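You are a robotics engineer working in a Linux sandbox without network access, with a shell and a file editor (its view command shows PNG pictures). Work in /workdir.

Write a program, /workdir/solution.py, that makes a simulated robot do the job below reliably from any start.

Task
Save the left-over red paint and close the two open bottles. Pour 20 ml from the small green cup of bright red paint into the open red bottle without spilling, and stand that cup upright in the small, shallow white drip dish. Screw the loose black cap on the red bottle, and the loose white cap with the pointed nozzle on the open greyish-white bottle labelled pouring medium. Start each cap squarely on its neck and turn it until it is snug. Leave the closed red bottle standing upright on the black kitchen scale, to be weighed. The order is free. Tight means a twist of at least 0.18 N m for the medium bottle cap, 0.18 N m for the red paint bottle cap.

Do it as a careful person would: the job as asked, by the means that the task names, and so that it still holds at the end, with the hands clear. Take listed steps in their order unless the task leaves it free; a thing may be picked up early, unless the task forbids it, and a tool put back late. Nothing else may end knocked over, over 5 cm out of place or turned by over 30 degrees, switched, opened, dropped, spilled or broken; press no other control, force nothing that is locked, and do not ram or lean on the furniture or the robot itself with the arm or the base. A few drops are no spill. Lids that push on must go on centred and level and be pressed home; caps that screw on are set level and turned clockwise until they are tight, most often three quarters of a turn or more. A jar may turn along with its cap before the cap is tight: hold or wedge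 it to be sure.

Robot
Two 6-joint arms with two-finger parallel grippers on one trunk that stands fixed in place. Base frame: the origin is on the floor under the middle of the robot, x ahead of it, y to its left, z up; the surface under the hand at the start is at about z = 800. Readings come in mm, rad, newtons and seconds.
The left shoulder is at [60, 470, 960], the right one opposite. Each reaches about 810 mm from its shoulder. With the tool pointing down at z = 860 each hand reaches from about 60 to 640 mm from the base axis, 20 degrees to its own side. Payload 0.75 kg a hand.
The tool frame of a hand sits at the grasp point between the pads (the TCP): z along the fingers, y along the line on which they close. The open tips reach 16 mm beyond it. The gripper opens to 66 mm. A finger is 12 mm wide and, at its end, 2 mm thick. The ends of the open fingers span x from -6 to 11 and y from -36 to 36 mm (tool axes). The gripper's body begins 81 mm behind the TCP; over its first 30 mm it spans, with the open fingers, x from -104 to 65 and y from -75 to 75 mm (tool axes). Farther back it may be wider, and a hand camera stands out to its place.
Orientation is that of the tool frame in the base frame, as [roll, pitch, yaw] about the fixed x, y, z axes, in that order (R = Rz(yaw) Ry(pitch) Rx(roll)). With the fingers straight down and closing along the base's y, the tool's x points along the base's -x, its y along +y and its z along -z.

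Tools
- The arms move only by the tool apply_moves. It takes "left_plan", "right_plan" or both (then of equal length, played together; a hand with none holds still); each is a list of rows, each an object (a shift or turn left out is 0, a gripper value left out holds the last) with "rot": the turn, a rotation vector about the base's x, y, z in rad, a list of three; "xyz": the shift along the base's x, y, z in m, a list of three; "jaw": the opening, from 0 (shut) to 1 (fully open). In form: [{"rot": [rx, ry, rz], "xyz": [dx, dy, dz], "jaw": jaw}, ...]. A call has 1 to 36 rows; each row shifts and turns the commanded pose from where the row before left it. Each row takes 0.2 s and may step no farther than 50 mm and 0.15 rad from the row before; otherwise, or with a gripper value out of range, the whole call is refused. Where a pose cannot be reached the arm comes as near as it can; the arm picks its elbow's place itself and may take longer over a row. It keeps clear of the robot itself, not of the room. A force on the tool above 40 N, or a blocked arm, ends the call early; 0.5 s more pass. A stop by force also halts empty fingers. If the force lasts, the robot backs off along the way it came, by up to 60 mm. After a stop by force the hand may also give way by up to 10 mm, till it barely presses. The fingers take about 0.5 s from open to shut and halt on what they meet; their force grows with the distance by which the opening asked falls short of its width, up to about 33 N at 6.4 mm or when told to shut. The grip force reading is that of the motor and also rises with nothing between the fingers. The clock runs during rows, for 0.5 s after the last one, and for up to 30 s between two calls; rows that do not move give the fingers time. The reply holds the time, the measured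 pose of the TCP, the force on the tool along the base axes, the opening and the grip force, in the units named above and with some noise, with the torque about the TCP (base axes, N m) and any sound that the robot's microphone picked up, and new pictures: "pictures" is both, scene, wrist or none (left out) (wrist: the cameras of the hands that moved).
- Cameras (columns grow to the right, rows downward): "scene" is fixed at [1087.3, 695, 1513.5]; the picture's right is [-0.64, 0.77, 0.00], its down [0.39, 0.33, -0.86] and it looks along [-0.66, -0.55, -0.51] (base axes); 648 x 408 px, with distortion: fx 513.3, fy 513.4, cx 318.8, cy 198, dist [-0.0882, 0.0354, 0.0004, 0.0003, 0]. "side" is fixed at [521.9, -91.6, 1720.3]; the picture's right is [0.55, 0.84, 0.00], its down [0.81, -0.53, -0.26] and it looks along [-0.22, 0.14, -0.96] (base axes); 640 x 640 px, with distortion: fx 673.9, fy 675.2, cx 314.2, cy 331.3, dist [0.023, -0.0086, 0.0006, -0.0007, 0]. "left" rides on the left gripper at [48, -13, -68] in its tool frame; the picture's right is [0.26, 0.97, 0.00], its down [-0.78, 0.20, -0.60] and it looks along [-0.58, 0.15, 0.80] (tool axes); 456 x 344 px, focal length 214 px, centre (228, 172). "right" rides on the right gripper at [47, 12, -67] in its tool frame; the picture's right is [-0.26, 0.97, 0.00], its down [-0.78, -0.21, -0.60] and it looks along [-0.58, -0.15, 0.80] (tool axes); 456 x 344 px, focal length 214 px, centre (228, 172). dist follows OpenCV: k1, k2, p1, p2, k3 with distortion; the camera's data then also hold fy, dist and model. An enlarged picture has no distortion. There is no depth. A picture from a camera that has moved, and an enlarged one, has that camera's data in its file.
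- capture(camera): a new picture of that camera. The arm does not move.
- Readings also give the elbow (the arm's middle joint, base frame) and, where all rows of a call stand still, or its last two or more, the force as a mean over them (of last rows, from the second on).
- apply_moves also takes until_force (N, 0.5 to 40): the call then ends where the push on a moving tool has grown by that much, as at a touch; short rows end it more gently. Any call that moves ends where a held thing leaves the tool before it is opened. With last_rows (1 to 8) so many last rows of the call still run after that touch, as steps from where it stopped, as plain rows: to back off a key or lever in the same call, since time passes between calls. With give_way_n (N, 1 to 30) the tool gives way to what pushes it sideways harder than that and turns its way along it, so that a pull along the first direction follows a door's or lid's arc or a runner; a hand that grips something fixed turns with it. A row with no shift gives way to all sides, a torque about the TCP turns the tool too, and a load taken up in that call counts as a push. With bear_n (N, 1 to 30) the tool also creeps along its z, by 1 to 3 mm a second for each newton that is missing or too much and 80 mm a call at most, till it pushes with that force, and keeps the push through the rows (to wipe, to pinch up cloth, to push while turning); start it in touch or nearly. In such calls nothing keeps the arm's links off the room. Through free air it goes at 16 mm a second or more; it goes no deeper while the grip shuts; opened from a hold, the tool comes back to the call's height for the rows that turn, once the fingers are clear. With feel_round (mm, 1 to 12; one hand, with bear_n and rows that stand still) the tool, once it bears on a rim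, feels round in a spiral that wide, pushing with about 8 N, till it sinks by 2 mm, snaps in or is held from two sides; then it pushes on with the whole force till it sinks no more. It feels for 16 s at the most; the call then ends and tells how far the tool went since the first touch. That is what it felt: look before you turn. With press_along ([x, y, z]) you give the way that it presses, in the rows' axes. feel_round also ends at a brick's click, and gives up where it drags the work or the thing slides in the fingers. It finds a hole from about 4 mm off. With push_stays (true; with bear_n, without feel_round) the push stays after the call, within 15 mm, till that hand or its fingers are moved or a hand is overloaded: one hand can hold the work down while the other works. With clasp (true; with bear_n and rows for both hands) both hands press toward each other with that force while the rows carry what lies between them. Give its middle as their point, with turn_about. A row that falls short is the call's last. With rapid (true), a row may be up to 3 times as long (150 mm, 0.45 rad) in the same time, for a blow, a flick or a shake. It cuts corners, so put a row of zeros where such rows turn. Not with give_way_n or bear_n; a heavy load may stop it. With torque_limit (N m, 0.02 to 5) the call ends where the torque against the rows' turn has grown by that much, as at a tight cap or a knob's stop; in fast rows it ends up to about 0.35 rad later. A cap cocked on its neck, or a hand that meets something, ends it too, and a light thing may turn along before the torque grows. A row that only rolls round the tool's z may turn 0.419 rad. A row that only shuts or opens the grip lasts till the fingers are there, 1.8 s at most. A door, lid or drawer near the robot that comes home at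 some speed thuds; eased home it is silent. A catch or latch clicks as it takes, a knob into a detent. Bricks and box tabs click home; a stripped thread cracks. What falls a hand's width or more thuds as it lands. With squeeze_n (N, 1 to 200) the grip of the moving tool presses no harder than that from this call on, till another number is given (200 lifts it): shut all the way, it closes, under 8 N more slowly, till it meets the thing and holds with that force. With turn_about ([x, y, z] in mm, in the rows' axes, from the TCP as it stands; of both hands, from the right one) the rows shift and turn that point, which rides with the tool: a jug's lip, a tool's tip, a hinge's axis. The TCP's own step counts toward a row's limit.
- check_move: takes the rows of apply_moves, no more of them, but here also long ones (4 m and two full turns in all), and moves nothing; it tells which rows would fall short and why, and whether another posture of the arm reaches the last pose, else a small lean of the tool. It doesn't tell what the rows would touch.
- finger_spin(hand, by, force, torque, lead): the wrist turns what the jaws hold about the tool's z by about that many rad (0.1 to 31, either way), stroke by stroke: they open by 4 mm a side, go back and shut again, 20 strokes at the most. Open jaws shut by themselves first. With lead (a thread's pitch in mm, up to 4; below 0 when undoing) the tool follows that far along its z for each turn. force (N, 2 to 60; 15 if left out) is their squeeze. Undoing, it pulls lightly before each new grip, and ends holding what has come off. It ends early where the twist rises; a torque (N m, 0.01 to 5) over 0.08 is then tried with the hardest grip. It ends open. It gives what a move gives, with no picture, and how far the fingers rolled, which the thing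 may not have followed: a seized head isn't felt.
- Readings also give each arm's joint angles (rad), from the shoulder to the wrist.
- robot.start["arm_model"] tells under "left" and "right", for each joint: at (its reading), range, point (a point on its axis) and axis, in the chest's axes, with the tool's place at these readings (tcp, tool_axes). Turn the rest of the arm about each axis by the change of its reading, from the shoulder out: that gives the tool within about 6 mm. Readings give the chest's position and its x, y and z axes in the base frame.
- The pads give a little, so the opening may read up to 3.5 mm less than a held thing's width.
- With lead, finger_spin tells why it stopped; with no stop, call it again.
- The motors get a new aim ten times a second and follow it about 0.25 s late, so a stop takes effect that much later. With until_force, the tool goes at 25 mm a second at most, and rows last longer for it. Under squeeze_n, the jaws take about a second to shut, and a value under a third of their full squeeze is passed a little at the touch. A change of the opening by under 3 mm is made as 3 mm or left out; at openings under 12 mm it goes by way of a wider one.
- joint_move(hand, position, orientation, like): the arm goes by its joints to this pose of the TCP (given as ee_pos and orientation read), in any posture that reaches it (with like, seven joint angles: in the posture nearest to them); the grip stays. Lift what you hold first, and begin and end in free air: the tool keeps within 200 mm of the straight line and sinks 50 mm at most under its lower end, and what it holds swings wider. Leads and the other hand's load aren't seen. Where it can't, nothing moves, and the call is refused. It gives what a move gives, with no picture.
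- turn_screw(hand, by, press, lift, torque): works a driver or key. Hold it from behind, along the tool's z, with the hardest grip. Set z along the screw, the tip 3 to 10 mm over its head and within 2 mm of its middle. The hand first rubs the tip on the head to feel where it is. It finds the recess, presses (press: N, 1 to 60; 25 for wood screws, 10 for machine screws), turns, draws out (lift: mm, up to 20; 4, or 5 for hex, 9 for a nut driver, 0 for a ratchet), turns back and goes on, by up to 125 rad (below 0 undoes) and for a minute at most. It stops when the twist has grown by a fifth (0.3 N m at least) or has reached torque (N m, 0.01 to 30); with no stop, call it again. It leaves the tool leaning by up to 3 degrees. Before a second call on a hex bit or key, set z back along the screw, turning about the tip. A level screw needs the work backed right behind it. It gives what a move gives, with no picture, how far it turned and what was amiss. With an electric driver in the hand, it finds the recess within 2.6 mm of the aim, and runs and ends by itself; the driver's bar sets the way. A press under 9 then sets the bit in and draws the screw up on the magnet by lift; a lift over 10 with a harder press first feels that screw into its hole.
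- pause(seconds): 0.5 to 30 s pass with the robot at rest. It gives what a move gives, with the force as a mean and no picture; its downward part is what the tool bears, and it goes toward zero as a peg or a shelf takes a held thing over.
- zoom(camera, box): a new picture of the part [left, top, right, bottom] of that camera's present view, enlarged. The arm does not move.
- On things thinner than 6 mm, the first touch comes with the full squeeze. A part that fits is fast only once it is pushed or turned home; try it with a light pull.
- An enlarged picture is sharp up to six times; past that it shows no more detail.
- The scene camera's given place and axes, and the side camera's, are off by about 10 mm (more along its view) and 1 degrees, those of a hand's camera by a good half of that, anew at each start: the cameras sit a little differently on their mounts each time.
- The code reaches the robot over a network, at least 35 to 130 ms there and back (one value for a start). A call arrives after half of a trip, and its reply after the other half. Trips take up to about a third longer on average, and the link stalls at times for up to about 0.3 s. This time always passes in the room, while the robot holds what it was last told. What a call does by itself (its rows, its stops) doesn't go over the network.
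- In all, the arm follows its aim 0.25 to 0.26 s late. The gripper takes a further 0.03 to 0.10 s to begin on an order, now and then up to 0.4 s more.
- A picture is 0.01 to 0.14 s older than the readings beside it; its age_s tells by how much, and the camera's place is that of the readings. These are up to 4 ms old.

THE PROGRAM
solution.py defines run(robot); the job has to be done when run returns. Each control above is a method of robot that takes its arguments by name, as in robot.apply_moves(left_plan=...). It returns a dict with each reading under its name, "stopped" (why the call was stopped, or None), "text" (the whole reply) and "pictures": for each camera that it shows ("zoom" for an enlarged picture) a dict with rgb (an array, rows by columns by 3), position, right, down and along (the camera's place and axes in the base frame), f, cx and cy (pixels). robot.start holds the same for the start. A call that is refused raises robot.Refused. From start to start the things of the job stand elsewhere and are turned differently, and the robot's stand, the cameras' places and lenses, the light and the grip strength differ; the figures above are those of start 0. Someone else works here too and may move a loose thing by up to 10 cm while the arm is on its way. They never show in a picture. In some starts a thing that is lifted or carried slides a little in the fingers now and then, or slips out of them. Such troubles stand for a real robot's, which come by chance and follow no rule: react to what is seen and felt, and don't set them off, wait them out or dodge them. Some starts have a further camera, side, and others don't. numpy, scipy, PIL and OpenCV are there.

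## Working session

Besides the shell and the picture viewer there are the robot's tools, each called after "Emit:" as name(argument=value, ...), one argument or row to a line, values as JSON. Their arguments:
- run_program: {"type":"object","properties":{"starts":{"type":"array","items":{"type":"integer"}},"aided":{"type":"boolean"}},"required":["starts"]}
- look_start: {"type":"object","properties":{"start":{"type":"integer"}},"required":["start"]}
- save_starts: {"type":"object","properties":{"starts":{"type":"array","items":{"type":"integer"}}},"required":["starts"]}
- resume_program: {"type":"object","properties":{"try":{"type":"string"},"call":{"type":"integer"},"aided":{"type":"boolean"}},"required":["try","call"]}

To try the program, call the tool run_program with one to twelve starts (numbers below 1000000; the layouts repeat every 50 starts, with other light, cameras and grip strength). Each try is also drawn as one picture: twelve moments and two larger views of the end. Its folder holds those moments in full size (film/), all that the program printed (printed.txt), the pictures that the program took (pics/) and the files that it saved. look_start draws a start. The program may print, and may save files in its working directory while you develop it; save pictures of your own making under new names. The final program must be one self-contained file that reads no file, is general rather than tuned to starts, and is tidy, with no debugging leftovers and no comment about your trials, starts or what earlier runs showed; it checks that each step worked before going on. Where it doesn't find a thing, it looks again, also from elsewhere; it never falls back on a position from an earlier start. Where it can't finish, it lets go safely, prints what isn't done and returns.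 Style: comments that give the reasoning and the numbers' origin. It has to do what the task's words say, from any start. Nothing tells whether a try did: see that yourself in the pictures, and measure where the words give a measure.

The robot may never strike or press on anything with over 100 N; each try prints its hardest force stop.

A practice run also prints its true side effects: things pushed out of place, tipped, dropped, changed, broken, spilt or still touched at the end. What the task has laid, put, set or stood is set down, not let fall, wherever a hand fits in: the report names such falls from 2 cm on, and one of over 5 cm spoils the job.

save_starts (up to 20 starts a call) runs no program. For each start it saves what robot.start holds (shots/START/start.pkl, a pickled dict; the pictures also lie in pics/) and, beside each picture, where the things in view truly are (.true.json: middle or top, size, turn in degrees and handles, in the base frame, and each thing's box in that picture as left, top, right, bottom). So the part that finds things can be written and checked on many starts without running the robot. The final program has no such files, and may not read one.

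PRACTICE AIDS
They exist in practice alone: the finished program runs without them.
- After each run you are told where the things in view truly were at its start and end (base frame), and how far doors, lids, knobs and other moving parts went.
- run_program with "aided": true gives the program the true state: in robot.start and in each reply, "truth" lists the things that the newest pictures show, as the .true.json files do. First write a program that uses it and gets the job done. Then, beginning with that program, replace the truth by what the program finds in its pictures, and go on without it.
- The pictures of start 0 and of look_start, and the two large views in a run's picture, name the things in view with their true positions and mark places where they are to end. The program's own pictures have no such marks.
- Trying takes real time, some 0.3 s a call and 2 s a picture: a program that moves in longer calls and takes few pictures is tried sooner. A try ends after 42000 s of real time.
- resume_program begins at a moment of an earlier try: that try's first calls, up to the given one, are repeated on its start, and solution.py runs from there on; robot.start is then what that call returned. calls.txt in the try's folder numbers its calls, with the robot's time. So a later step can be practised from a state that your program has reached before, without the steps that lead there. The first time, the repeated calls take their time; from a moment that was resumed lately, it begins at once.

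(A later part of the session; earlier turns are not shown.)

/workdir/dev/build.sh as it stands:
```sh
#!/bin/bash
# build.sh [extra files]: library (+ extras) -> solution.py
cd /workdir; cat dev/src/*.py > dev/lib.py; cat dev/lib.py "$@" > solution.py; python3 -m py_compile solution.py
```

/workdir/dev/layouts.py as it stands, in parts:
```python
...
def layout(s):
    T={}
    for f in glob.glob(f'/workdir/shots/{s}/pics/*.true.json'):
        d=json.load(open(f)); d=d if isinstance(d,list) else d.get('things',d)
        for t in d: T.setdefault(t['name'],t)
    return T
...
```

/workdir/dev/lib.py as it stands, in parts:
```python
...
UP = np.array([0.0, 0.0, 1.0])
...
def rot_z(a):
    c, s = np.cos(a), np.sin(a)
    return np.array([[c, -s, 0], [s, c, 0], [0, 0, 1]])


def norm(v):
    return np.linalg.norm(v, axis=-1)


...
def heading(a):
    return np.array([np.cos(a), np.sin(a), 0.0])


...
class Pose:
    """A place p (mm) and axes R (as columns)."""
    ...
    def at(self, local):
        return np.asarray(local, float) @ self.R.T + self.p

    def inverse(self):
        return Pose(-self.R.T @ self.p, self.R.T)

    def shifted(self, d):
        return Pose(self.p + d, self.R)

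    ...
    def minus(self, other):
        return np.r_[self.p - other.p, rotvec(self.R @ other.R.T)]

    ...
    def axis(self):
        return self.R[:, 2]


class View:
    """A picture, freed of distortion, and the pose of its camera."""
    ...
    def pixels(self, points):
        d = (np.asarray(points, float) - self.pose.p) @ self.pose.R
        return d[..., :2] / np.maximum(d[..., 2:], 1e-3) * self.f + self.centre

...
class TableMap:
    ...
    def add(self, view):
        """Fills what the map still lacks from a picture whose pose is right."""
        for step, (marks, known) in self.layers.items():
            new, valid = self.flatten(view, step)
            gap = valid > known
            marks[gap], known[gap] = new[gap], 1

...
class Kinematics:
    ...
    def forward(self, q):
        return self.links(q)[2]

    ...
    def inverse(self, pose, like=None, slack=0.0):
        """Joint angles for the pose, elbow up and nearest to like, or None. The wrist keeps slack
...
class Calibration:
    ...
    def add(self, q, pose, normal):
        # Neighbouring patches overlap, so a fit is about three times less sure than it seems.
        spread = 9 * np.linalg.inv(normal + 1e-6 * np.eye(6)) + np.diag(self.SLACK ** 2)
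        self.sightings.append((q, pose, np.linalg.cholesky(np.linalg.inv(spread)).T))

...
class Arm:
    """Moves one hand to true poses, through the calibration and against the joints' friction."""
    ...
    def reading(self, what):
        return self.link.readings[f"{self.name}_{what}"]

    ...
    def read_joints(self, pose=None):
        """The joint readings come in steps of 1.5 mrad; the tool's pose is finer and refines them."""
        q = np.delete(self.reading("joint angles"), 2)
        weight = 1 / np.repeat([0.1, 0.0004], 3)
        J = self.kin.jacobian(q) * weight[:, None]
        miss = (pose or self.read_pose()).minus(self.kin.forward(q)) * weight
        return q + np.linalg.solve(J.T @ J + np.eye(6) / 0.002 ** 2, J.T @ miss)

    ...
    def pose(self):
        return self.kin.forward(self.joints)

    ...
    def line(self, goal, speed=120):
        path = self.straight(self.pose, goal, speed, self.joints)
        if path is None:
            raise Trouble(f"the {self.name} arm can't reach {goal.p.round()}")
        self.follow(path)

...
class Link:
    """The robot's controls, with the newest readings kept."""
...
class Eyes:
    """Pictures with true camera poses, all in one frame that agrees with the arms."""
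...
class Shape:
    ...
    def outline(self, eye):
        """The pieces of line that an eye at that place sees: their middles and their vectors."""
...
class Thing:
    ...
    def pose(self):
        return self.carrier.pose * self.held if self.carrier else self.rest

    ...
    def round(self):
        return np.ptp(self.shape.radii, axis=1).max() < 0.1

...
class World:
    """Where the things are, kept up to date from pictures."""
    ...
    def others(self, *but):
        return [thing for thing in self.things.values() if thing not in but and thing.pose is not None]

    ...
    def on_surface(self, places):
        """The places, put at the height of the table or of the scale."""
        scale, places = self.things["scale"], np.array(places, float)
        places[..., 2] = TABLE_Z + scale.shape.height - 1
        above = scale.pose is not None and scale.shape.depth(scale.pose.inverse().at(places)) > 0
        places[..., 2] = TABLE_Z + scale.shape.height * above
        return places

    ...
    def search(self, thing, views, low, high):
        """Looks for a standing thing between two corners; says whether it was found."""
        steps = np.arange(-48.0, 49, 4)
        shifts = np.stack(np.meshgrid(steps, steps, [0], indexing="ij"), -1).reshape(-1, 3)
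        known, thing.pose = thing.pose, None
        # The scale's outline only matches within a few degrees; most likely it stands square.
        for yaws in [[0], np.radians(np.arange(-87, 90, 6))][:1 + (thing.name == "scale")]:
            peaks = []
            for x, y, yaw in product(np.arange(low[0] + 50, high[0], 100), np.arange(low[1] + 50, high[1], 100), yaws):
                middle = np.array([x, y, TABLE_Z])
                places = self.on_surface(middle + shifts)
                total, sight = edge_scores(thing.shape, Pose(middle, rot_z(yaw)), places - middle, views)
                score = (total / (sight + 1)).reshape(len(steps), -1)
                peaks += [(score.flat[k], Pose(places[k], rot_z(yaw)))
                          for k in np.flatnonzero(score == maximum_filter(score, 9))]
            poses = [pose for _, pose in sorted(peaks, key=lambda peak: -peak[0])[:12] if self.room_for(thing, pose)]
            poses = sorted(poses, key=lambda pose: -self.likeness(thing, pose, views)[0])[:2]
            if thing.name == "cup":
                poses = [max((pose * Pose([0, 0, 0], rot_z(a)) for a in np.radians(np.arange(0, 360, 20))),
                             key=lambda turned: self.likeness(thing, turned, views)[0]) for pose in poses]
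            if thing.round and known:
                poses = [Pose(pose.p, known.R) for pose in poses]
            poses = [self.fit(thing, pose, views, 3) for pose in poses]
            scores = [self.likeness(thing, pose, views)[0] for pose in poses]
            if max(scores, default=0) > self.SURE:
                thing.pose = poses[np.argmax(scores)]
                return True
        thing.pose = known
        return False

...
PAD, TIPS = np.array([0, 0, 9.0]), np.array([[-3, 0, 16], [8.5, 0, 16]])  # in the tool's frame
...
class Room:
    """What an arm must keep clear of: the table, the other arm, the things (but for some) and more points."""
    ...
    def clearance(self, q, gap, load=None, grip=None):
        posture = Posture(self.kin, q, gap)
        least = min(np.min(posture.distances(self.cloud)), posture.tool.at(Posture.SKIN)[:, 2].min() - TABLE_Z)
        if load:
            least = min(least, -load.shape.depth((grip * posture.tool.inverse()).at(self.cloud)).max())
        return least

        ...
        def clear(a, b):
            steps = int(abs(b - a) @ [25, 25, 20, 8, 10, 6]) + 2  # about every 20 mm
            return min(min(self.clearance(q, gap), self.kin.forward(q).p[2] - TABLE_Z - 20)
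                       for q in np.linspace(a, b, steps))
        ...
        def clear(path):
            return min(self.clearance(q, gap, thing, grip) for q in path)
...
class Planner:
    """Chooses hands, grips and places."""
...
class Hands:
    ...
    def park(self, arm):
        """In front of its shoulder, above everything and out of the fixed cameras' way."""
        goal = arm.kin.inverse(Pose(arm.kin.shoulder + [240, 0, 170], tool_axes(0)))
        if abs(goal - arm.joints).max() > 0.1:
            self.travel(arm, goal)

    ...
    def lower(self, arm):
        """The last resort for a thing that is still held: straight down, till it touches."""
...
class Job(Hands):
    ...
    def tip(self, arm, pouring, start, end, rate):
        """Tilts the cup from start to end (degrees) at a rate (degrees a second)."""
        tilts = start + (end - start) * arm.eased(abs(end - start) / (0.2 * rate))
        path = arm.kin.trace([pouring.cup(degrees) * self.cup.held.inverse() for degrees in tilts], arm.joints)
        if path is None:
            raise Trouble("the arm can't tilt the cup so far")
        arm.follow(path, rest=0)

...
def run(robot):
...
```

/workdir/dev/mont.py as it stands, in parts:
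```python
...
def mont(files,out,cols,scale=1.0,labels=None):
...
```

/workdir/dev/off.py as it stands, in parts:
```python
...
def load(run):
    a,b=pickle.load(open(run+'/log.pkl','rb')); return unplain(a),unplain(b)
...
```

View /workdir/start0/pics/000_scene.png

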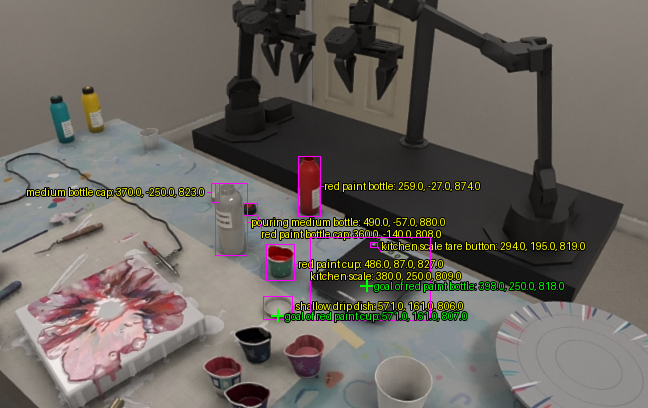

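View /workdir/start0/pics/000_side.png

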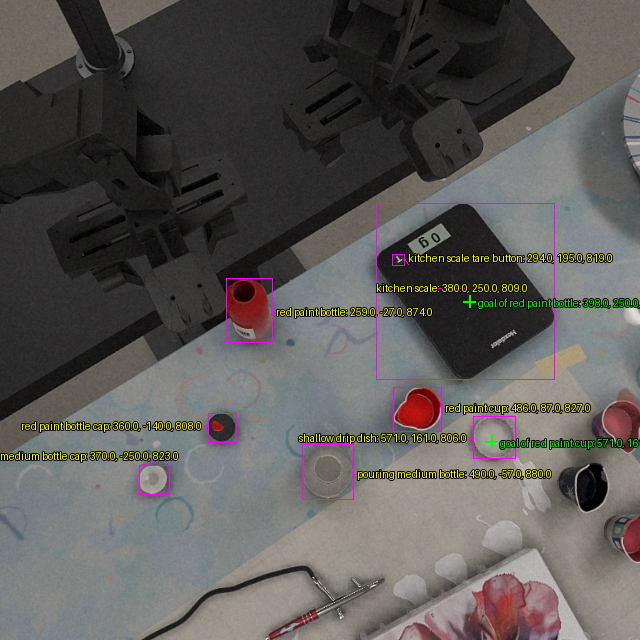

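```bash
cd /workdir; cat > dev/mock.py <<'EOF'
"""Planner test with ideal arms and perfect knowledge."""
from layouts import *
import lib, traceback
TRUE={'scale':'kitchen scale','cup':'red paint cup','dish':'shallow drip dish','red bottle':'red paint bottle','medium bottle':'pouring medium bottle','black cap':'red paint bottle cap','white cap':'medium bottle cap'}
class Robot:
    class Refused(Exception): pass
    def __init__(s,start): s.start=pickle.load(open(f'/workdir/shots/{start}/start.pkl','rb'))
    def pause(s,seconds): return {}
EV=[]; ST={}
def joints(self):
    if not hasattr(self,'q'): self.q=Arm.read_joints0(self); self.g=66
    return self.q.copy()
Arm.read_joints0=Arm.read_joints; Arm.read_joints=lambda self,pose=None: joints(self)
Arm.gap=property(lambda self:(joints(self),self.g)[1])
def follow(self,path,rest=1):
    W=ST['job'].world
    room=Room(W,self,[self.load] if self.load else [])
    for q in path:
        if (q<self.kin.low).any() or (q>self.kin.high).any(): EV.append('RANGE')
        if not ST.get('close'):
            c=room.clearance(q,self.g)
            if c<ST['least'][0]: ST['least']=(round(c,1),ST['step'],self.name)
        self.q=np.array(q); ST['rows']+=1
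Arm.follow=follow
def jaws(self,gap,squeeze=200):
    self.g=gap
    if gap==0:
        t=self.load; z=t.pose.inverse().at(self.pose.at(PAD))[2]
        self.g=2*np.interp(z,t.shape.heights,t.shape.radii.mean(1))-2
        EV.append('%s:%s%.1f'%(self.name[0].upper(),t.name.split()[0][:3],np.arccos(-self.pose.axis[2].clip(-1,1))))
Arm.jaws=jaws
Eyes.look=lambda *a: None
Eyes.survey=lambda self,park: [park(a) for a in self.arms.values()]
def find_all(self,*a):
    for n,t in self.things.items():
        if t.pose is None:
            d=ST['T'][TRUE[n]]; t.pose=Pose(np.r_[d['centre'][:2],800],rot_z(np.radians(d.get('yaw',0)+(19 if n=='cup' else 0))))
    rng=ST['rng']
    if rng and not ST.get('moved'):
        ST['moved']=1
        t=self.things[rng.choice(['cup','red bottle','medium bottle','black cap','white cap','dish'])]
        for _ in range(100):
            p=t.pose.p+heading(rng.uniform(0,6.3))*rng.uniform(40,100); sc=self.things['scale'].pose.p
            if sc[0]-150+t.shape.radius<p[0]<sc[0]+200 and all(norm(o.pose.at(o.shape.skin)[:,:2]-p[:2]).min()>t.shape.radius+15 for o in self.others(t)) and self.on_surface(p)[2]==800:
                t.pose=Pose(p,t.pose.R); EV.append('moved '+t.name); break
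World.find_all=find_all; Eyes.quarters=lambda *a:[]
World.refresh=lambda *a,**k: False
World.measure=lambda *a,**k: None
World.measure_held=lambda *a,**k: None
Job.weigh=lambda *a: 150
def dose(self,arm,pouring,poured):
    self.tip(arm,pouring,0,70,20); self.tip(arm,pouring,70,0,20)
Job.dose=dose
exec(open('/workdir/dev/mock_extra.py').read())
_lk=Planner.lookout
def lk(*a):
    q=_lk(*a)
    if q is None: EV.append('NOLOOKOUT')
    return q
Planner.lookout=lk
_steps=Job.steps
def steps(self):
    ST['job']=self
    def wrap_(n,f):
        def g():
            ST['step']=n; EV.append('|'); return f()
        return g
    return [(n,wrap_(n,f)) for n,f in _steps(self)]
Job.steps=steps
if __name__=='__main__':
  for s in eval(sys.argv[1]):
    EV.clear(); ST.clear(); ST.update(T=layout(s%50),least=(99,),rows=0,rng=np.random.default_rng(s) if s>=50 else None); t0=time.time()
    try: lib.run(Robot(s%50))
    except Exception: traceback.print_exc()
    print(s,' '.join(EV),ST['least'],ST['rows'],'rows %.0fs'%(time.time()-t0),flush=True)
EOF
cat > dev/mock_extra.py <<'EOF'
def screw(self,bottle,cap,turner):
    ST['close']=1
    turner.line(turner.pose.shifted(-UP*3.4)); turner.q[5]=0.5
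    cap.rest=cap.pose; ST['close']=0
Job.screw=screw
EOF
dev/build.sh; python3 dev/mock.py 'range(3)'
```

```text
0 | | L:red0.0 L:cup0.3 | | L:red0.0 L:red1.5 R:bla0.0 | L:red0.0 | R:med0.6 L:med1.5 R:whi0.0 | R:med0.6 | (np.float64(-2.1), 'close the medium bottle', 'left') 1212 rows 23s
1 | (99,) 15 rows 0s
2 | | L:red0.3 L:cup0.3 | | L:red0.3 L:red1.5 R:bla0.0 | L:red0.3 | R:med0.0 L:med1.5 R:whi0.0 | R:med0.0 | (np.float64(-2.2), 'close the medium bottle', 'left') 1226 rows 29sTraceback (most recent call last):
  File "/workdir/dev/mock.py", line 73, in <module>
    try: lib.run(Robot(s%50))
         ~~~~~~~^^^^^^^^^^^^^
  File "/workdir/dev/lib.py", line 1875, in run
    steps[0][1]()
    ~~~~~~~~~~~^^
  File "/workdir/dev/mock.py", line 66, in g
    ST['step']=n; EV.append('|'); return f()
                                         ~^^
  File "/workdir/dev/lib.py", line 1512, in look_around
    self.world.find_all(self.eyes.survey(self.park), self.look_closer)
    ~~~~~~~~~~~~~~~~~~~^^^^^^^^^^^^^^^^^^^^^^^^^^^^^^^^^^^^^^^^^^^^^^^
  File "/workdir/dev/mock.py", line 37, in find_all
    d=ST['T'][TRUE[n]]; t.pose=Pose(np.r_[d['centre'][:2],800],rot_z(np.radians(d.get('yaw',0)+(19 if n=='cup' else 0))))
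      ~~~~~~~^^^^^^^^^
KeyError: 'kitchen scale'
```

```bash
cd /workdir; ls shots/1/pics; python3 - <<'EOF'
import sys; sys.path.insert(0,'dev')
from layouts import *
for s in range(50):
    T=layout(s)
    miss=[n for n in ['kitchen scale','red paint cup','shallow drip dish','red paint bottle','pouring medium bottle','red paint bottle cap','medium bottle cap'] if n not in T]
    if miss: print(s,miss,[n for n in T if 'scale' in n])
print(layout(0))
EOF
```

```text
000_left.json
000_left.png
000_left.true.json
000_right.json
000_right.png
000_right.true.json
000_scene.json
000_scene.png
000_scene.true.json
000_side.json
000_side.png
000_side.true.json
1 ['kitchen scale'] ['kitchen scale pan', 'kitchen scale tare button']
49 ['medium bottle cap'] ['kitchen scale pan', 'kitchen scale tare button', 'kitchen scale']
{'red paint cup': {'name': 'red paint cup', 'centre': [486.0, 87.0, 827.0], 'size': [59.0, 54.0, 54.0], 'yaw': -118.0, 'tilt': 0, 'foot_top_z': [800.0, 854.0], 'box': [393, 387, 441, 431]}, 'red paint bottle': {'name': 'red paint bottle', 'centre': [259.0, -27.0, 874.0], 'size': [53.0, 53.0, 149.0], 'yaw': -72.0, 'tilt': 0, 'foot_top_z': [800.0, 949.0], 'box': [226, 278, 272, 342]}, 'shallow drip dish': {'name': 'shallow drip dish', 'centre': [571.0, 161.0, 806.0], 'size': [56.0, 55.0, 11.0], 'yaw': 22.0, 'tilt': 0, 'foot_top_z': [800.0, 811.0], 'box': [473, 416, 515, 458]}, 'pouring medium bottle': {'name': 'pouring medium bottle', 'centre': [490.0, -57.0, 880.0], 'size': [60.0, 60.0, 160.0], 'yaw': 80.0, 'tilt': 0, 'foot_top_z': [800.0, 960.0], 'box': [302, 444, 353, 499]}, 'kitchen scale pan': {'name': 'kitchen scale pan', 'top': [398.0, 250.0, 818.0], 'size': [146.0, 140.0], 'yaw': -90.0}, 'kitchen scale tare button': {'name': 'kitchen scale tare button',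 'centre': [294.0, 195.0, 819.0], 'handles': [[294.0, 195.0, 821.0]], 'moves': 'slides', 'axis': [0.0, 0.0, -1.0], 'now': -0.0, 'shut_open': [0.0, 2.0], 'box': [392, 254, 404, 265]}, 'red paint bottle cap': {'name': 'red paint bottle cap', 'centre': [360.0, -140.0, 808.0], 'size': [36.0, 36.0, 16.0], 'yaw': -90.0, 'tilt': 0, 'foot_top_z': [800.0, 816.0], 'box': [208, 413, 236, 442]}, 'kitchen scale': {'name': 'kitchen scale', 'centre': [380.0, 250.0, 809.0], 'size': [170.0, 220.0, 18.0], 'yaw': -90.0, 'tilt': 0, 'foot_top_z': [800.0, 818.0], 'box': [376, 203, 554, 379]}, 'medium bottle cap': {'name': 'medium bottle cap', 'centre': [370.0, -250.0, 823.0], 'size': [37.0, 37.0, 47.0], 'yaw': -90.0, 'tilt': 0, 'foot_top_z': [800.0, 847.0], 'box': [139, 465, 169, 494]}}
```

```bash
cd /workdir; python3 - <<'EOF'
import re
p='dev/layouts.py'; s=open(p).read()
s=s.replace("    return T\n","""    if 'kitchen scale' not in T: T['kitchen scale']=dict(centre=list(np.add(T['kitchen scale pan']['top'],[-18,0,-9])),yaw=-90)
    if 'medium bottle cap' not in T: T['medium bottle cap']=dict(centre=list(np.add(T['red paint bottle cap']['centre'],[10,-110,0])),yaw=-90)
    return T
""",1)
open(p,'w').write(s)
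p='dev/mock.py'; s=open(p).read()
s=s.replace("(19 if n=='cup' else 0)","{'cup':19,'scale':90}.get(n,0)").replace("ST['least']=(round(c,1)","ST['least']=(float(round(c,1))").replace("            if c<ST['least'][0]:","            if c<ST['least'][0] and not (self.g==66 and c>-3 and -self.kin.forward(q).axis[2]<0.2 and self.kin.forward(q).p[2]<900):")
open(p,'w').write(s)
EOF
cat > dev/dbg.py <<'EOF'


# ---- development helpers
import pickle, time, io, traceback, os
np.set_printoptions(suppress=True,precision=2,linewidth=170)
LOG=[]; TAG=['']; CALLS=[0]; MOVES=[]; NOTES=[]; JOB=[None]; TRUTH={}
TRUE={'scale':'kitchen scale','cup':'red paint cup','dish':'shallow drip dish','red bottle':'red paint bottle','medium bottle':'pouring medium bottle','black cap':'red paint bottle cap','white cap':'medium bottle cap'}
class _Pickler(pickle.Pickler):
    def persistent_id(self,o):
        if o is ROBOT[0] and o is not None: return 'robot'
        if isinstance(o,type) and globals().get(o.__name__) is o and o.__name__ not in ('Rotation','product'): return 'class '+o.__name__
class _Unpickler(pickle.Unpickler):
    def persistent_load(self,k): return ROBOT[0] if k=='robot' else globals()[k[6:]]
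ROBOT=[None]
def save(path,o):
    with open(path,'wb') as f: _Pickler(f).dump(o)
def restore(path): return _Unpickler(open(path,'rb')).load()
def now(): return JOB[0].link.readings.get('time_s',0) if JOB[0] else 0
def note(*a):
    NOTES.append('%6.1f #%d '%(now(),CALLS[0])+' '.join(str(x) for x in a))
    with open('notes.txt','a') as f: f.write(NOTES[-1]+'\n')
_take=Eyes.take
def _logged(self,name,box=None):
    v=_take(self,name,box); v.time=self.link.readings.get('time_s'); v.tag=TAG[0]; v.box=box; v.call=CALLS[0]; v.fits=[]
    LOG.append(v); return v
Eyes.take=_logged
_call=Link.call
def _counted(self,control,**a):
    CALLS[0]+=1
    r=_call(self,control,**a)
    for t in r.get('truth') or []: TRUTH[t['name']]=dict(t,call=CALLS[0])
    if 'sound' in r.get('text','').lower() or 'hear' in r.get('text','').lower(): note('SOUND',[l for l in r['text'].split('\n') if 'sound' in l.lower() or 'hear' in l.lower()])
    return r
Link.call=_counted
_send=Arm.send
def _tracked(self,rows,**o):
    q0=self.read_joints(); s=_send(self,rows,**o)
    MOVES.append(dict(arm=self.name,n=len(rows),q0=q0,q=self.read_joints(),pose=self.pose,gap=self.gap,o=o,stopped=s,F=self.reading('wrist_force'),T=self.reading('wrist_torque'),tag=TAG[0],t=now(),call=CALLS[0]))
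    if s: note('STOPPED',self.name,s,self.pose.p)
    return s
Arm.send=_tracked
def vs_truth(thing):
    t=TRUTH.get(TRUE[thing.name])
    if not t or CALLS[0]-t['call']>5 or 'centre' not in t: return ''
    return 'true-mine %s tilt %s'%((np.array(t['centre'])-thing.pose.at(UP*thing.shape.height/2)).round(1),t.get('tilt'))
def _traced(cls,name,after=None):
    f=getattr(cls,name)
    def g(self,*a,**k):
        old=TAG[0]; TAG[0]=name+':'+','.join(getattr(x,'name','') for x in a if hasattr(x,'name')); n=len(LOG); t0=time.process_time()
        before=a[0].pose if a and isinstance(a[0],Thing) else None
        try:
            r=f(self,*a,**k)
            note(TAG[0],after(self,a,r,before) if after else '','cpu %.0f'%(time.process_time()-t0) if time.process_time()-t0>4 else '')
            return r
        except Trouble as e:
            note(TAG[0],'TROUBLE',e); raise
        finally:
            if cls is World:
                for v in LOG[n:]: v.fits=[(t.shape,t.pose) for t in ([a[0]] if before else self.others())]
            TAG[0]=old
    setattr(cls,name,g)
def _m(self,a,r,before):
    d=a[0].pose.minus(before)
    return 'at %s moved %s %s deg tilt %.1f like %.2f %s'%(a[0].pose.p.round(1),d[:3].round(1),np.degrees(d[3:]).round(1),np.degrees(np.arccos(min(1,a[0].pose.axis[2]))),LIKE[0],vs_truth(a[0]))
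LIKE=[0]
_like=World.likeness
def _l(self,*a):
    r=_like(self,*a); LIKE[0]=r[0]; return r
World.likeness=_l
_traced(World,'measure',_m); _traced(World,'measure_held',_m)
_traced(World,'refresh',lambda s,a,r,b:r)
_traced(World,'search',lambda s,a,r,b:'%s %s %s'%(r,a[0].pose and a[0].pose.p.round(),vs_truth(a[0]) if r else ''))
_traced(Arm,'jaws',lambda s,a,r,b:'%s %s -> %.1f F %s'%(s.name,a,s.gap,s.reading('finger_force')))
for _n in ('carry','put','release','take'): _traced(Hands,_n)
_traced(Job,'weigh',lambda s,a,r,b:'%s %s'%(r,a[0][0]))
_traced(Job,'tip',lambda s,a,r,b:'%.1f -> %.1f'%(a[2],a[3]))
_settle=Arm.settle
def _s(self,goal,*a,**k):
    n=CALLS[0]; off=Pose(k.get('point',a[1] if len(a)>1 else (0,0,0))); m0=(goal*off).minus(self.pose*off); _settle(self,goal,*a,**k); m=(goal*off).minus(self.pose*off)
    note('  settle',self.name,(goal*off).p.round(),m0[:3].round(1),'->',m[:3].round(1),'%.1fdeg'%np.degrees(norm(m[3:])),'n',CALLS[0]-n,'F',np.round(self.reading('wrist_force')))
Arm.settle=_s
def light(v):
    w=View.__new__(View); w.__dict__.update({k:x for k,x in v.__dict__.items() if k!='edges'})
    w.rgb=cv2.imencode('.jpg',v.rgb,[cv2.IMWRITE_JPEG_QUALITY,96,cv2.IMWRITE_JPEG_SAMPLING_FACTOR,cv2.IMWRITE_JPEG_SAMPLING_FACTOR_444])[1]; return w
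def dump():
    save('log.pkl',[light(v) for v in LOG]); save('moves.pkl',MOVES)
RESUME=None; STOP=None
_steps=Job.steps
def _steps_(self):
    JOB[0]=self; steps=_steps(self); first=0
    def wrapped(k,n,f):
        def g():
            if k==STOP: raise KeyboardInterrupt
            note('=====',k,n)
            if k: save('state_%d.pkl'%k,(self,k,CALLS[0]))
            return f()
        return g
    return [(n,wrapped(k,n,f)) for k,(n,f) in enumerate(steps)][getattr(self,'first',0):]
Job.steps=_steps_
_run=run; _Job=Job
def run(robot):
    ROBOT[0]=robot
    if RESUME:
        job,k,CALLS[0]=restore(RESUME); job.first=k; job.link.readings.update(robot.start)
        Job.__init__=lambda self,robot:None
        Job.__new__=lambda cls,*a:job if a else object.__new__(cls)
    try: _run(robot)
    except KeyboardInterrupt: pass
    except Exception: print(traceback.format_exc()[-900:])
    finally: dump(); print('time',now(),'calls',CALLS[0],'pics',len(LOG),'cpu',round(time.process_time()))
EOF
cat > dev/off.py <<'EOF'
import sys,pickle,glob,json,time; sys.path.insert(0,'/workdir/dev')
from lib import *
import lib
from mont import mont
np.set_printoptions(suppress=True,precision=2,linewidth=170)
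class _U(pickle.Unpickler):
    def persistent_load(self,k): return None if k=='robot' else getattr(lib,k[6:])
def restore(p): return _U(open(p,'rb')).load()
def rundir(r): return r if '/' in r else sorted(glob.glob('/workdir/runs/'+r+'*'))[0]
def load(run):
    V=restore(rundir(run)+'/log.pkl')
    for v in V: v.rgb=cv2.imdecode(v.rgb,1)
    return V
def bgr(v): return v.rgb[...,::-1].copy()
def draw(v,shape,pose,scale=2,col=(0,255,0),im=None,gain=1.4):
    if im is None: im=cv2.resize(np.clip(bgr(v)*gain,0,255).astype(np.uint8),None,fx=scale,fy=scale,interpolation=cv2.INTER_CUBIC)
    P,_=shape.outline(pose.inverse().at(v.pose.p))
    for u in (v.pixels(pose.at(P))+.5)*scale-.5:
        if abs(u).max()<1e4: cv2.circle(im,(int(u[0]*16),int(u[1]*16)),14,col,-1,cv2.LINE_AA,4)
    return im
def crop(im,v,c,rad,scale,size=400):
    u=(v.pixels(c)+.5)*scale; r=v.f*rad/norm(c-v.pose.p)*scale
    M=np.array([[size/2/r,0,size/2-u[0]*size/2/r],[0,size/2/r,size/2-u[1]*size/2/r]])
    return cv2.warpAffine(im,M,(size,size),flags=cv2.INTER_LINEAR)
EOF
cat > dev/show.py <<'EOF'
"""show.py RUN calls(a-b,c,...)|tag cols size"""
from off import *
V=load(sys.argv[1]); cols=int(sys.argv[3]); size=int(sys.argv[4])
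def want(v):
    for w in sys.argv[2].split(','):
        if w[0].isdigit():
            a=w.split('-')
            if int(a[0])<=v.call<=int(a[-1]): return True
        elif v.tag.startswith(w): return True
vs=[v for v in V if want(v)][eval('np.s_['+sys.argv[5]+']') if len(sys.argv)>5 else np.s_[:]]
ims=[]
for v in vs:
    im=cv2.resize(np.clip(bgr(v)*1.3,0,255).astype(np.uint8),None,fx=1.5,fy=1.5,interpolation=cv2.INTER_CUBIC)
    for sh,p in v.fits: draw(v,sh,p,1.5,im=im)
    im=cv2.resize(im,(size,int(v.rgb.shape[0]*size/v.rgb.shape[1])),interpolation=cv2.INTER_AREA); h=int(size*.8)
    if im.shape[0]>h: im=cv2.resize(im,(int(size*h/im.shape[0]),h),interpolation=cv2.INTER_AREA)
    ims.append(cv2.copyMakeBorder(im,0,h-im.shape[0],0,size-im.shape[1],cv2.BORDER_CONSTANT))
mont(ims,'dev/m1.png',cols,1,[f'#{v.call} {v.tag} {v.name}' for v in vs]); print(len(vs))
EOF
cat dev/mont.py; dev/build.sh dev/dbg.py; (python3 dev/mock.py 'range(0,50)' > /tmp/mock1.txt 2>&1 &)
```

```text
import sys, cv2, numpy as np
def mont(files,out,cols,scale=1.0,labels=None):
    ims=[]
    for i,f in enumerate(files):
        im=cv2.imread(f) if isinstance(f,str) else f
        im=cv2.resize(im,None,fx=scale,fy=scale,interpolation=cv2.INTER_AREA if scale<1 else cv2.INTER_CUBIC)
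        lab=labels[i] if labels else (f[-28:] if isinstance(f,str) else str(i))
        cv2.putText(im,lab,(4,14),0,0.45,(0,255,255),1)
        ims.append(im)
    h=max(i.shape[0] for i in ims); w=max(i.shape[1] for i in ims)
    rows=(len(ims)+cols-1)//cols
    M=np.zeros((rows*h,cols*w,3),np.uint8)
    for k,im in enumerate(ims):
        M[(k//cols)*h:(k//cols)*h+im.shape[0],(k%cols)*w:(k%cols)*w+im.shape[1]]=im
    cv2.imwrite(out,M)
if __name__=='__main__':
    mont(sys.argv[4:],sys.argv[1],int(sys.argv[2]),float(sys.argv[3]))
```

Emit:
run_program(
  starts=[0],
  aided=true,
)

```text
start 0: the program ran to its end; ended at 805 s after 547 calls; force stops 1, the hardest at 40 N; side effects: cup salmon tipped; bottle red/cap tipped; spilled 28 ml or g; cup salmon was pushed out of place; bottle red/cap was dropped, not set down; something was spilt; picture: runs/024_start0/film.png
truly, at the start (base frame, mm): red paint cup middle [486.0, 87.0, 827.0], turned -118.0 degrees; red paint bottle middle [259.0, -27.0, 874.0], turned -72.0 degrees; shallow drip dish middle [571.0, 161.0, 806.0], turned 22.0 degrees; pouring medium bottle middle [490.0, -57.0, 880.0], turned 80.0 degrees; kitchen scale pan top [398.0, 250.0, 818.0], turned -90.0 degrees; kitchen scale tare button middle [294.0, 195.0, 819.0], slid to -0.0 (shut 0.0, open 2.0); red paint bottle cap middle [360.0, -140.0, 808.0], turned -90.0 degrees; kitchen scale middle [380.0, 250.0, 809.0], turned -90.0 degrees; medium bottle cap middle [370.0, -250.0, 823.0], turned -90.0 degrees
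truly, at the end (base frame, mm): red paint cup middle [569.0, 160.0, 831.0], turned 160.0 degrees; red paint bottle middle [267.0, 38.0, 874.0], turned -64.0 degrees; shallow drip dish middle [571.0, 161.0, 806.0], turned 22.0 degrees; pouring medium bottle middle [490.0, -57.0, 880.0], turned 80.0 degrees; kitchen scale pan top [398.0, 250.0, 818.0], turned -90.0 degrees; turntable middle [400.0, 680.0, 866.0], turned to -0.0 degrees (shut 0.0, open 360.0); small empty cup middle [300.0, -660.0, 827.0], turned -90.0 degrees; medium bottle cap middle [370.0, -250.0, 823.0], turned -90.0 degrees; kitchen scale middle [380.0, 250.0, 809.0], turned -90.0 degrees; turntable base middle [400.0, 680.0, 826.0], turned -90.0 degrees; kitchen scale tare button middle [294.0, 195.0, 819.0], slid to -0.0 (shut 0.0, open 2.0); empty pouring cup middle [620.0, 470.0, 842.0], turned -90.0 degrees
truly, parts that move: kitchen scale tare button slides from 0 (shut) to 2 (open) mm: -0 at the start, -0 to -0 on the way, -0 at the end; turntable turns from 0 (shut) to 360 (open) degrees: -0 at the start, -0 to -0 on the way, -0 at the end; airbrush trigger slides from 0 (shut) to 4 (open) mm: -0 at the start, -0 to -0 on the way, -0 at the end; second leg lock turns from 0 (shut) to 70 (open) degrees: -0 at the start, -0 to -0 on the way, -0 at the end; torch gas knob turns from 0 (shut) to 120 (open) degrees: 0 at the start, 0 to 0 on the way, 0 at the end; second tripod leg slides from 0 (shut) to 180 (open) mm: -0 at the start, -0 to -0 on the way, -0 at the end
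Trying to pour 20 ml into the red bottle: no camera can read the scale
19.6 ml poured
Trying to close the red bottle: the black cap turns and turns without getting tight
While lowering the black cap: the right arm can't reach [281.  18. 807.]
Trying to close the red bottle: the right arm can't reach [276. -10. 992.]
Trying to close the red bottle: the red bottle is no longer where it was
Trying to close the red bottle: the left arm was stopped: stopped in row 2 (left hand): the force on the tool passed its limit at 40 N (the readings are from after the stop); the commanded pose is now the measured one
Not done: close the red bottle; stand the red bottle on the scale; close the medium bottle; put the medium bottle back; see that all is still in place
time 805.2 calls 547 pics 209 cpu 139
```

```bash
cd /workdir; cat runs/024_start0/notes.txt | cut -c1-190 | head -150
```

```text
   0.0 #0 ===== 0 find the things
  62.5 #29 search:scale True [383. 250. 800.] true-mine [-3.   0.5  0. ] tilt 0 
  62.5 #29 search:red bottle True [263. -29. 800.] true-mine [-4.3  2.5 -0.7] tilt 0 cpu 4
  62.5 #29 search:cup True [491.  90. 800.] true-mine [-4.6 -3.4  0.2] tilt 0 cpu 8
  62.5 #29 search:black cap True [ 366. -140.  800.]  
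  62.5 #29 search:medium bottle True [496. -56. 800.] true-mine [-5.8 -0.8  0. ] tilt 0 cpu 5
  62.5 #29 search:white cap True [ 378. -250.  800.] true-mine [-7.6 -0.1 -0.8] tilt 0 cpu 4
  62.5 #29 search:dish True [575. 162. 800.] true-mine [-4.3 -1.2  0.5] tilt 0 
  62.5 #29 ===== 1 pour 20 ml into the red bottle
 104.6 #30 jaws: left (66,) -> 66.0 F 0.1 
 113.7 #34   settle left [263. -29. 985.] [-0.1  1.  10.7] -> [1.4 0.7 2. ] 0.3deg n 3 F [-0.  1. -8.]
 113.7 #37 refresh:left,red bottle False 
 113.7 #40 measure:red bottle,left at [264.1 -27.9 800. ] moved [0.9 1.6 0. ] [0. 0. 0.] deg tilt 0.0 like 0.53 true-mine [-5.1  0.9 -0.7] tilt 0 
 118.7 #42   settle left [264. -28. 970.] [-0.8  0.2 -1.8] -> [-0.7  0.1 -1. ] 0.2deg n 1 F [  8. -19.   2.]
 122.6 #44   settle left [264. -28. 916.] [-0.3 -1.5 -4.7] -> [ 0.6 -0.2 -0.6] 0.4deg n 1 F [ 2. -5.  6.]
 124.6 #45 jaws: left (0, 20) -> 50.8 F 18.6 
 128.0 #47   settle left [263. -27. 937.] [ 1.1 -1.6  8.7] -> [0.5 0.9 0.1] 0.2deg n 1 F [ -2.   0. -10.]
 128.0 #47 take:red bottle  
 130.1 #48   settle left [263. -27. 955.] [-0.5  0.9 -3.3] -> [-0.5  0.9 -3.3] 0.2deg n 0 F [-2.  3. -9.]
 137.6 #51   settle left [400. 250. 955.] [  0.1   1.7 -13. ] -> [ 0.  -0.9 -0.1] 0.1deg n 2 F [-13.   8.  -5.]
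 137.6 #51 carry:left  
 137.6 #54 refresh:left,scale False 
 137.6 #57 measure_held:red bottle,left at [395.7 251.9 838.5] moved [-0.8 -0.2 -3.2] [0.4 0.7 0. ] deg tilt 1.0 like 0.57 true-mine [-2.8 -0.2 -1.2] tilt 1 
 144.5 #60   settle left [401. 250. 834.] [ 1.1 -0.7  1.4] -> [-0.8  0.4  0.8] 0.1deg n 2 F [-4.  2.  1.]
 148.9 #63   settle left [401. 250. 824.] [ 1.2 -1.5  1.1] -> [ 0.4 -0.3  1.1] 0.2deg n 2 F [-12.  10.  -5.]
 153.4 #65 jaws: left (66,) -> 65.7 F 0.0 
 156.0 #66 release:left  
 159.2 #67 put:left,scale  
 159.2 #69 measure:red bottle at [401.3 248.7 818. ] moved [-0.5 -0.3  0. ] [0. 0. 0.] deg tilt 0.0 like 0.59 true-mine [-3.3  0.3 -0.7] tilt 0 
 162.9 #70 jaws: left (66,) -> 65.7 F 0.1 
 171.1 #74   settle left [492. 111. 890.] [1.4 0.6 9.7] -> [ 1.3 -0.1 -0.6] 0.4deg n 3 F [ 19. -15.  -2.]
 171.1 #77 refresh:left,cup False 
 171.1 #80 measure:cup,left at [490.3  89.3 800. ] moved [-0.3 -1.1  0. ] [ 0.   0.  -4.9] deg tilt 0.0 like 0.65 true-mine [-4.3 -2.3  0.2] tilt 0 
 176.0 #82   settle left [493. 105. 875.] [ 1.  -1.8 -4.1] -> [ 0.2 -0.1  0.2] 0.7deg n 1 F [-19.  15.  -2.]
 182.5 #86   settle left [491.  92. 833.] [ 0.1  1.9 -0.4] -> [-0.5 -0.   0.8] 0.1deg n 3 F [-11.   7.   1.]
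 185.1 #87 jaws: left (0, 8) -> 47.0 F 6.5 
 188.5 #89   settle left [491.  92. 857.] [-0.2 -1.2  7.2] -> [ 0.5 -1.5 -0.1] 0.5deg n 1 F [ 15. -12.  -5.]
 188.5 #89 take:cup  
 195.5 #93   settle left [490.  94. 984.] [-2.8  1.9 -4.6] -> [-0.4 -0.9  1.5] 0.4deg n 3 F [ -4.   2. -10.]
 201.2 #96   settle left [365. 185. 984.] [ 0.   0.2 -9.3] -> [-0.7 -0.9  0.2] 0.2deg n 2 F [-1.  3.  2.]
 201.2 #96 carry:left  
 202.6 #97 jaws: right (66,) -> 66.0 F 0.1 
 208.1 #102 refresh:left,red bottle False 
 208.1 #106 measure:red bottle,left,right at [401.3 249.2 818. ] moved [-0.   0.6  0. ] [0. 0. 0.] deg tilt 0.0 like 0.43 true-mine [-3.3 -0.2 -0.7] tilt 0 
 208.1 #110 measure_held:cup,left,right at [361.3 183.9 949.1] moved [-1.5  1.2 -1.1] [ 0.5 -0.5 -0.3] deg tilt 0.6 like 0.59 true-mine [-4.1 -0.7  0.1] tilt 0 
 208.1 #116 weigh: TROUBLE no camera can read the scale
 221.4 #118   settle left [376.  72. 981.] [-1.7 -1.1  0.3] -> [-1.7 -1.1  0.3] 0.3deg n 0 F [-17.  17.  -6.]
 224.2 #119   settle left [376.  72. 858.] [ 2.9 -0.1  0.1] -> [ 2.9 -0.1  0.1] 0.4deg n 0 F [ 3. -3.  6.]
 224.2 #119 carry:left  
 224.2 #122 refresh:left False 
 224.2 #125 measure_held:cup,left at [370.1  73.6 826. ] moved [0.5 2.3 0.2] [ 3.   0.5 -1.5] deg tilt 2.7 like 0.51 true-mine [-6.4 -1.4 -0.8] tilt 1 
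 230.2 #128   settle left [372.  72. 816.] [ 4.1 -0.6  6.9] -> [-0.4 -0.  -0.7] 0.6deg n 2 F [-4.  3. -9.]
 233.5 #130   settle left [372.  72. 806.] [-1.2 -1.5 -2.2] -> [ 0.3 -0.7  0. ] 0.4deg n 1 F [ 1. -0.  4.]
 237.3 #132 jaws: left (66,) -> 66.0 F 0.0 
 239.8 #133 release:left  
 246.3 #135 put:left  
 246.3 #143 ===== 1 pour 20 ml into the red bottle
 253.9 #144 jaws: left (66,) -> 66.0 F 0.0 
 262.0 #147   settle left [355.  63. 891.] [0.4 1.1 3.8] -> [1.1 0.  1.7] 0.6deg n 1 F [-10.  17.  -1.]
 262.0 #150 refresh:left,cup False 
 262.0 #153 measure:cup,left at [372.9  69.3 800. ] moved [-0.5 -2.   0. ] [0.  0.  0.4] deg tilt 0.0 like 0.61 true-mine [-5.9 -0.3  0.2] tilt 0 
 272.8 #160   settle left [359.  62. 877.] [ 1.4 -0.3  2.9] -> [ 0.5 -1.2  2.4] 0.7deg n 6 F [  9. -12.  -2.]
 282.4 #167   settle left [370.  68. 835.] [ 2.5 -1.3 -0.3] -> [ 1.   0.1 -0.6] 0.4deg n 6 F [-6. 10.  2.]
 285.2 #168 jaws: left (0, 8) -> 47.5 F 6.3 
 288.7 #170   settle left [370.  67. 861.] [ 1.2 -0.8  4.2] -> [ 0.8  0.1 -0.7] 0.2deg n 1 F [  8. -15.  -5.]
 288.7 #170 take:cup  cpu 7
 291.8 #171   settle left [370.  67. 987.] [-1.1  2.6 -0.2] -> [-1.1  2.6 -0.2] 0.2deg n 0 F [ 0. -1. -8.]
 297.3 #174   settle left [340. 199. 987.] [ -0.8   0.5 -12.4] -> [-0.9 -0.7  0.3] 0.2deg n 2 F [-7. 10. -4.]
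 297.3 #174 carry:left  
 298.7 #175 jaws: right (66,) -> 66.0 F 0.1 
 304.8 #180 refresh:left,red bottle False 
 304.8 #184 measure:red bottle,left,right at [401.3 248.8 818. ] moved [ 0.  -0.4  0. ] [0. 0. 0.] deg tilt 0.0 like 0.52 true-mine [-3.3  0.2 -0.7] tilt 0 
 304.8 #188 measure_held:cup,left,right at [343.9 201.7 951.5] moved [ 0.8  1.6 -0. ] [ 0.7 -0.4  1.6] deg tilt 1.0 like 0.65 true-mine [-4.7 -0.3 -0.3] tilt 0 
 304.8 #189 weigh: 149 right 
 304.8 #190 weigh: 149 right 
 304.8 #191 weigh: 149 right 
 311.4 #192   settle left [354. 210. 977.] [ 0.9 -1.4 -0.3] -> [ 0.9 -1.4 -0.3] 0.1deg n 0 F [  9. -12.   1.]
 311.4 #193 weigh: 149 right 
 315.9 #194 tip:left 0.0 -> 24.0 
 315.9 #194   settle left [398. 246. 995.] [ 0.9 -1.2  0.8] -> [ 0.9 -1.2  0.8] 0.4deg n 0 F [-10.   5.  -4.]
 315.9 #195 weigh: 149 right 
 317.3 #197 weigh: 149 right 
 318.7 #199 weigh: 149 right 
 320.9 #200 tip:left 24.0 -> 30.0 
 320.9 #200   settle left [401. 249. 995.] [ 0.2 -0.6  0.6] -> [ 0.2 -0.6  0.6] 0.3deg n 0 F [-14.   8.  -5.]
 320.9 #201 weigh: 149 right 
 322.3 #203 weigh: 149 right 
 323.7 #205 weigh: 149 right 
 325.8 #206 tip:left 30.0 -> 36.0 
 325.8 #206   settle left [405. 252. 995.] [ 0.1 -1.4  0.8] -> [ 0.1 -1.4  0.8] 0.2deg n 0 F [-14.   6.  -6.]
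 325.8 #207 weigh: 149 right 
 327.4 #209 weigh: 149 right 
 328.8 #211 weigh: 149 right 
 331.1 #212 tip:left 36.0 -> 42.0 
 331.1 #212   settle left [407. 254. 994.] [-0.3 -1.2 -0.2] -> [-0.3 -1.2 -0.2] 0.1deg n 0 F [-13.   5.  -4.]
 331.1 #213 weigh: 149 right 
 332.5 #215 weigh: 149 right 
 333.9 #217 weigh: 149 right 
 336.1 #218 tip:left 42.0 -> 48.0 
 336.1 #218   settle left [407. 254. 989.] [-0.8 -0.2  0.3] -> [-0.8 -0.2  0.3] 0.2deg n 0 F [-11.   3.  -3.]
 336.1 #219 weigh: 149 right 
 337.5 #221 weigh: 149 right 
 338.9 #223 weigh: 149 right 
 341.0 #224 tip:left 48.0 -> 54.0 
 341.0 #224   settle left [407. 254. 986.] [ 0.9 -1.1  0.8] -> [ 0.9 -1.1  0.8] 0.4deg n 0 F [-15.   4.  -4.]
 341.0 #225 weigh: 150 right 
 342.4 #227 weigh: 154 right 
 343.8 #229 weigh: 156 right 
 345.2 #231 weigh: 158 right 
 346.6 #233 weigh: 159 right 
 348.1 #235 weigh: 159 right 
 349.5 #237 weigh: 160 right 
 350.9 #239 weigh: 160 right 
 352.3 #241 weigh: 160 right 
 354.7 #242 tip:left 54.0 -> 61.0 
 354.7 #242   settle left [407. 254. 982.] [ 1.6 -0.7  0.5] -> [ 1.6 -0.7  0.5] 0.2deg n 0 F [-17.   3.  -4.]
 354.7 #243 weigh: 161 right 
 356.1 #245 weigh: 166 right 
 357.5 #247 weigh: 168 right 
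 358.9 #249 weigh: 169 right 
 360.3 #251 weigh: 170 right 
 361.7 #253 weigh: 170 right 
 363.2 #255 weigh: 171 right 
 365.3 #256 tip:left 61.0 -> 46.0 
 374.1 #258 tip:left 46.0 -> 0.0 
 374.1 #259 weigh: 171 right 
 382.7 #261 ===== 2 stand the cup in the dish
 387.2 #263   settle left [448. 130. 989.] [ 3.  -1.2  6.9] -> [-0.   0.3  0.8] 0.2deg n 1 F [-14.  14.  -8.]
 390.2 #264   settle left [571. 163. 989.] [-0.6  0.2  3.3] -> [-0.6  0.2  3.3] 0.7deg n 0 F [-22.  13.  -7.]
 393.1 #265   settle left [571. 163. 862.] [-0.5 -2.7  2.4] -> [-0.5 -2.7  2.4] 0.5deg n 0 F [ 2. -2.  5.]
 393.1 #265 carry:left  
 393.1 #268 refresh:left,dish False 
 393.1 #271 measure:dish,left at [573.9 162.2 800. ] moved [-1.3 -0.   0. ] [0. 0. 0.] deg tilt 0.0 like 0.46 true-mine [-2.9 -1.2  0.5] tilt 0 
 393.1 #274 measure_held:cup,left at [574.3 164.4 824.2] moved [-1.1 -0.5  0.1] [-0.2  0.8 -0.6] deg tilt 1.3 like 0.57 true-mine [-4.9 -1.5  0.1] tilt 1 
 399.8 #277   settle left [574. 162. 818.] [ 1.2 -1.1  4.8] -> [-0.5  0.5 -0. ] 0.4deg n 2 F [-0.  1. -5.]
 403.0 #279   settle left [574. 162. 808.] [-0.1  0.9 -2.1] -> [0.6 0.6 1. ] 0.6deg n 1 F [ 5. -4.  7.]
 410.6 #283 jaws: left (66,) -> 66.0 F 0.0 
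 413.2 #284 release:left  
 417.7 #285 put:left,dish  
 417.7 #287 measure:cup at [574.7 162.2 801.5] moved [ 1.  -0.4  0. ] [ 0.   0.  -0.3] deg tilt 0.0 like 0.59 true-mine [-5.7 -2.2  2.7] tilt 0 
 417.7 #287 ===== 3 close the red bottle
 424.8 #288 jaws: left (66,) -> 66.0 F 0.1 
 430.6 #291   settle left [ 401.  249. 1003.] [-1.5 -0.2  7. ] -> [-0.4  1.1 -0.3] 0.3deg n 2 F [16. -9.  3.]
 430.6 #294 refresh:left,red bottle False 
 430.6 #297 measure:red bottle,left at [401.4 249.2 818. ] moved [0.1 0.4 0. ] [0. 0. 0.] deg tilt 0.0 like 0.61 true-mine [-3.4 -0.2 -0.7] tilt 0 
 439.2 #302   settle left [401. 249. 988.] [ 2.  -0.2  0.1] -> [-0.1 -0.2  0.1] 0.3deg n 4 F [-12.   9.  -4.]
 441.9 #303   settle left [401. 249. 934.] [ 0.2  0.5 -0.1] -> [ 0.2  0.5 -0.1] 0.3deg n 0 F [ 3. -0.  6.]
 443.7 #304 jaws: left (0, 20) -> 50.9 F 18.0 
 445.9 #305   settle left [401. 248. 959.] [0.8 1.  1.8] -> [0.8 1.  1.8] 0.4deg n 0 F [  0.   0. -10.]
 445.9 #305 take:red bottle  
```

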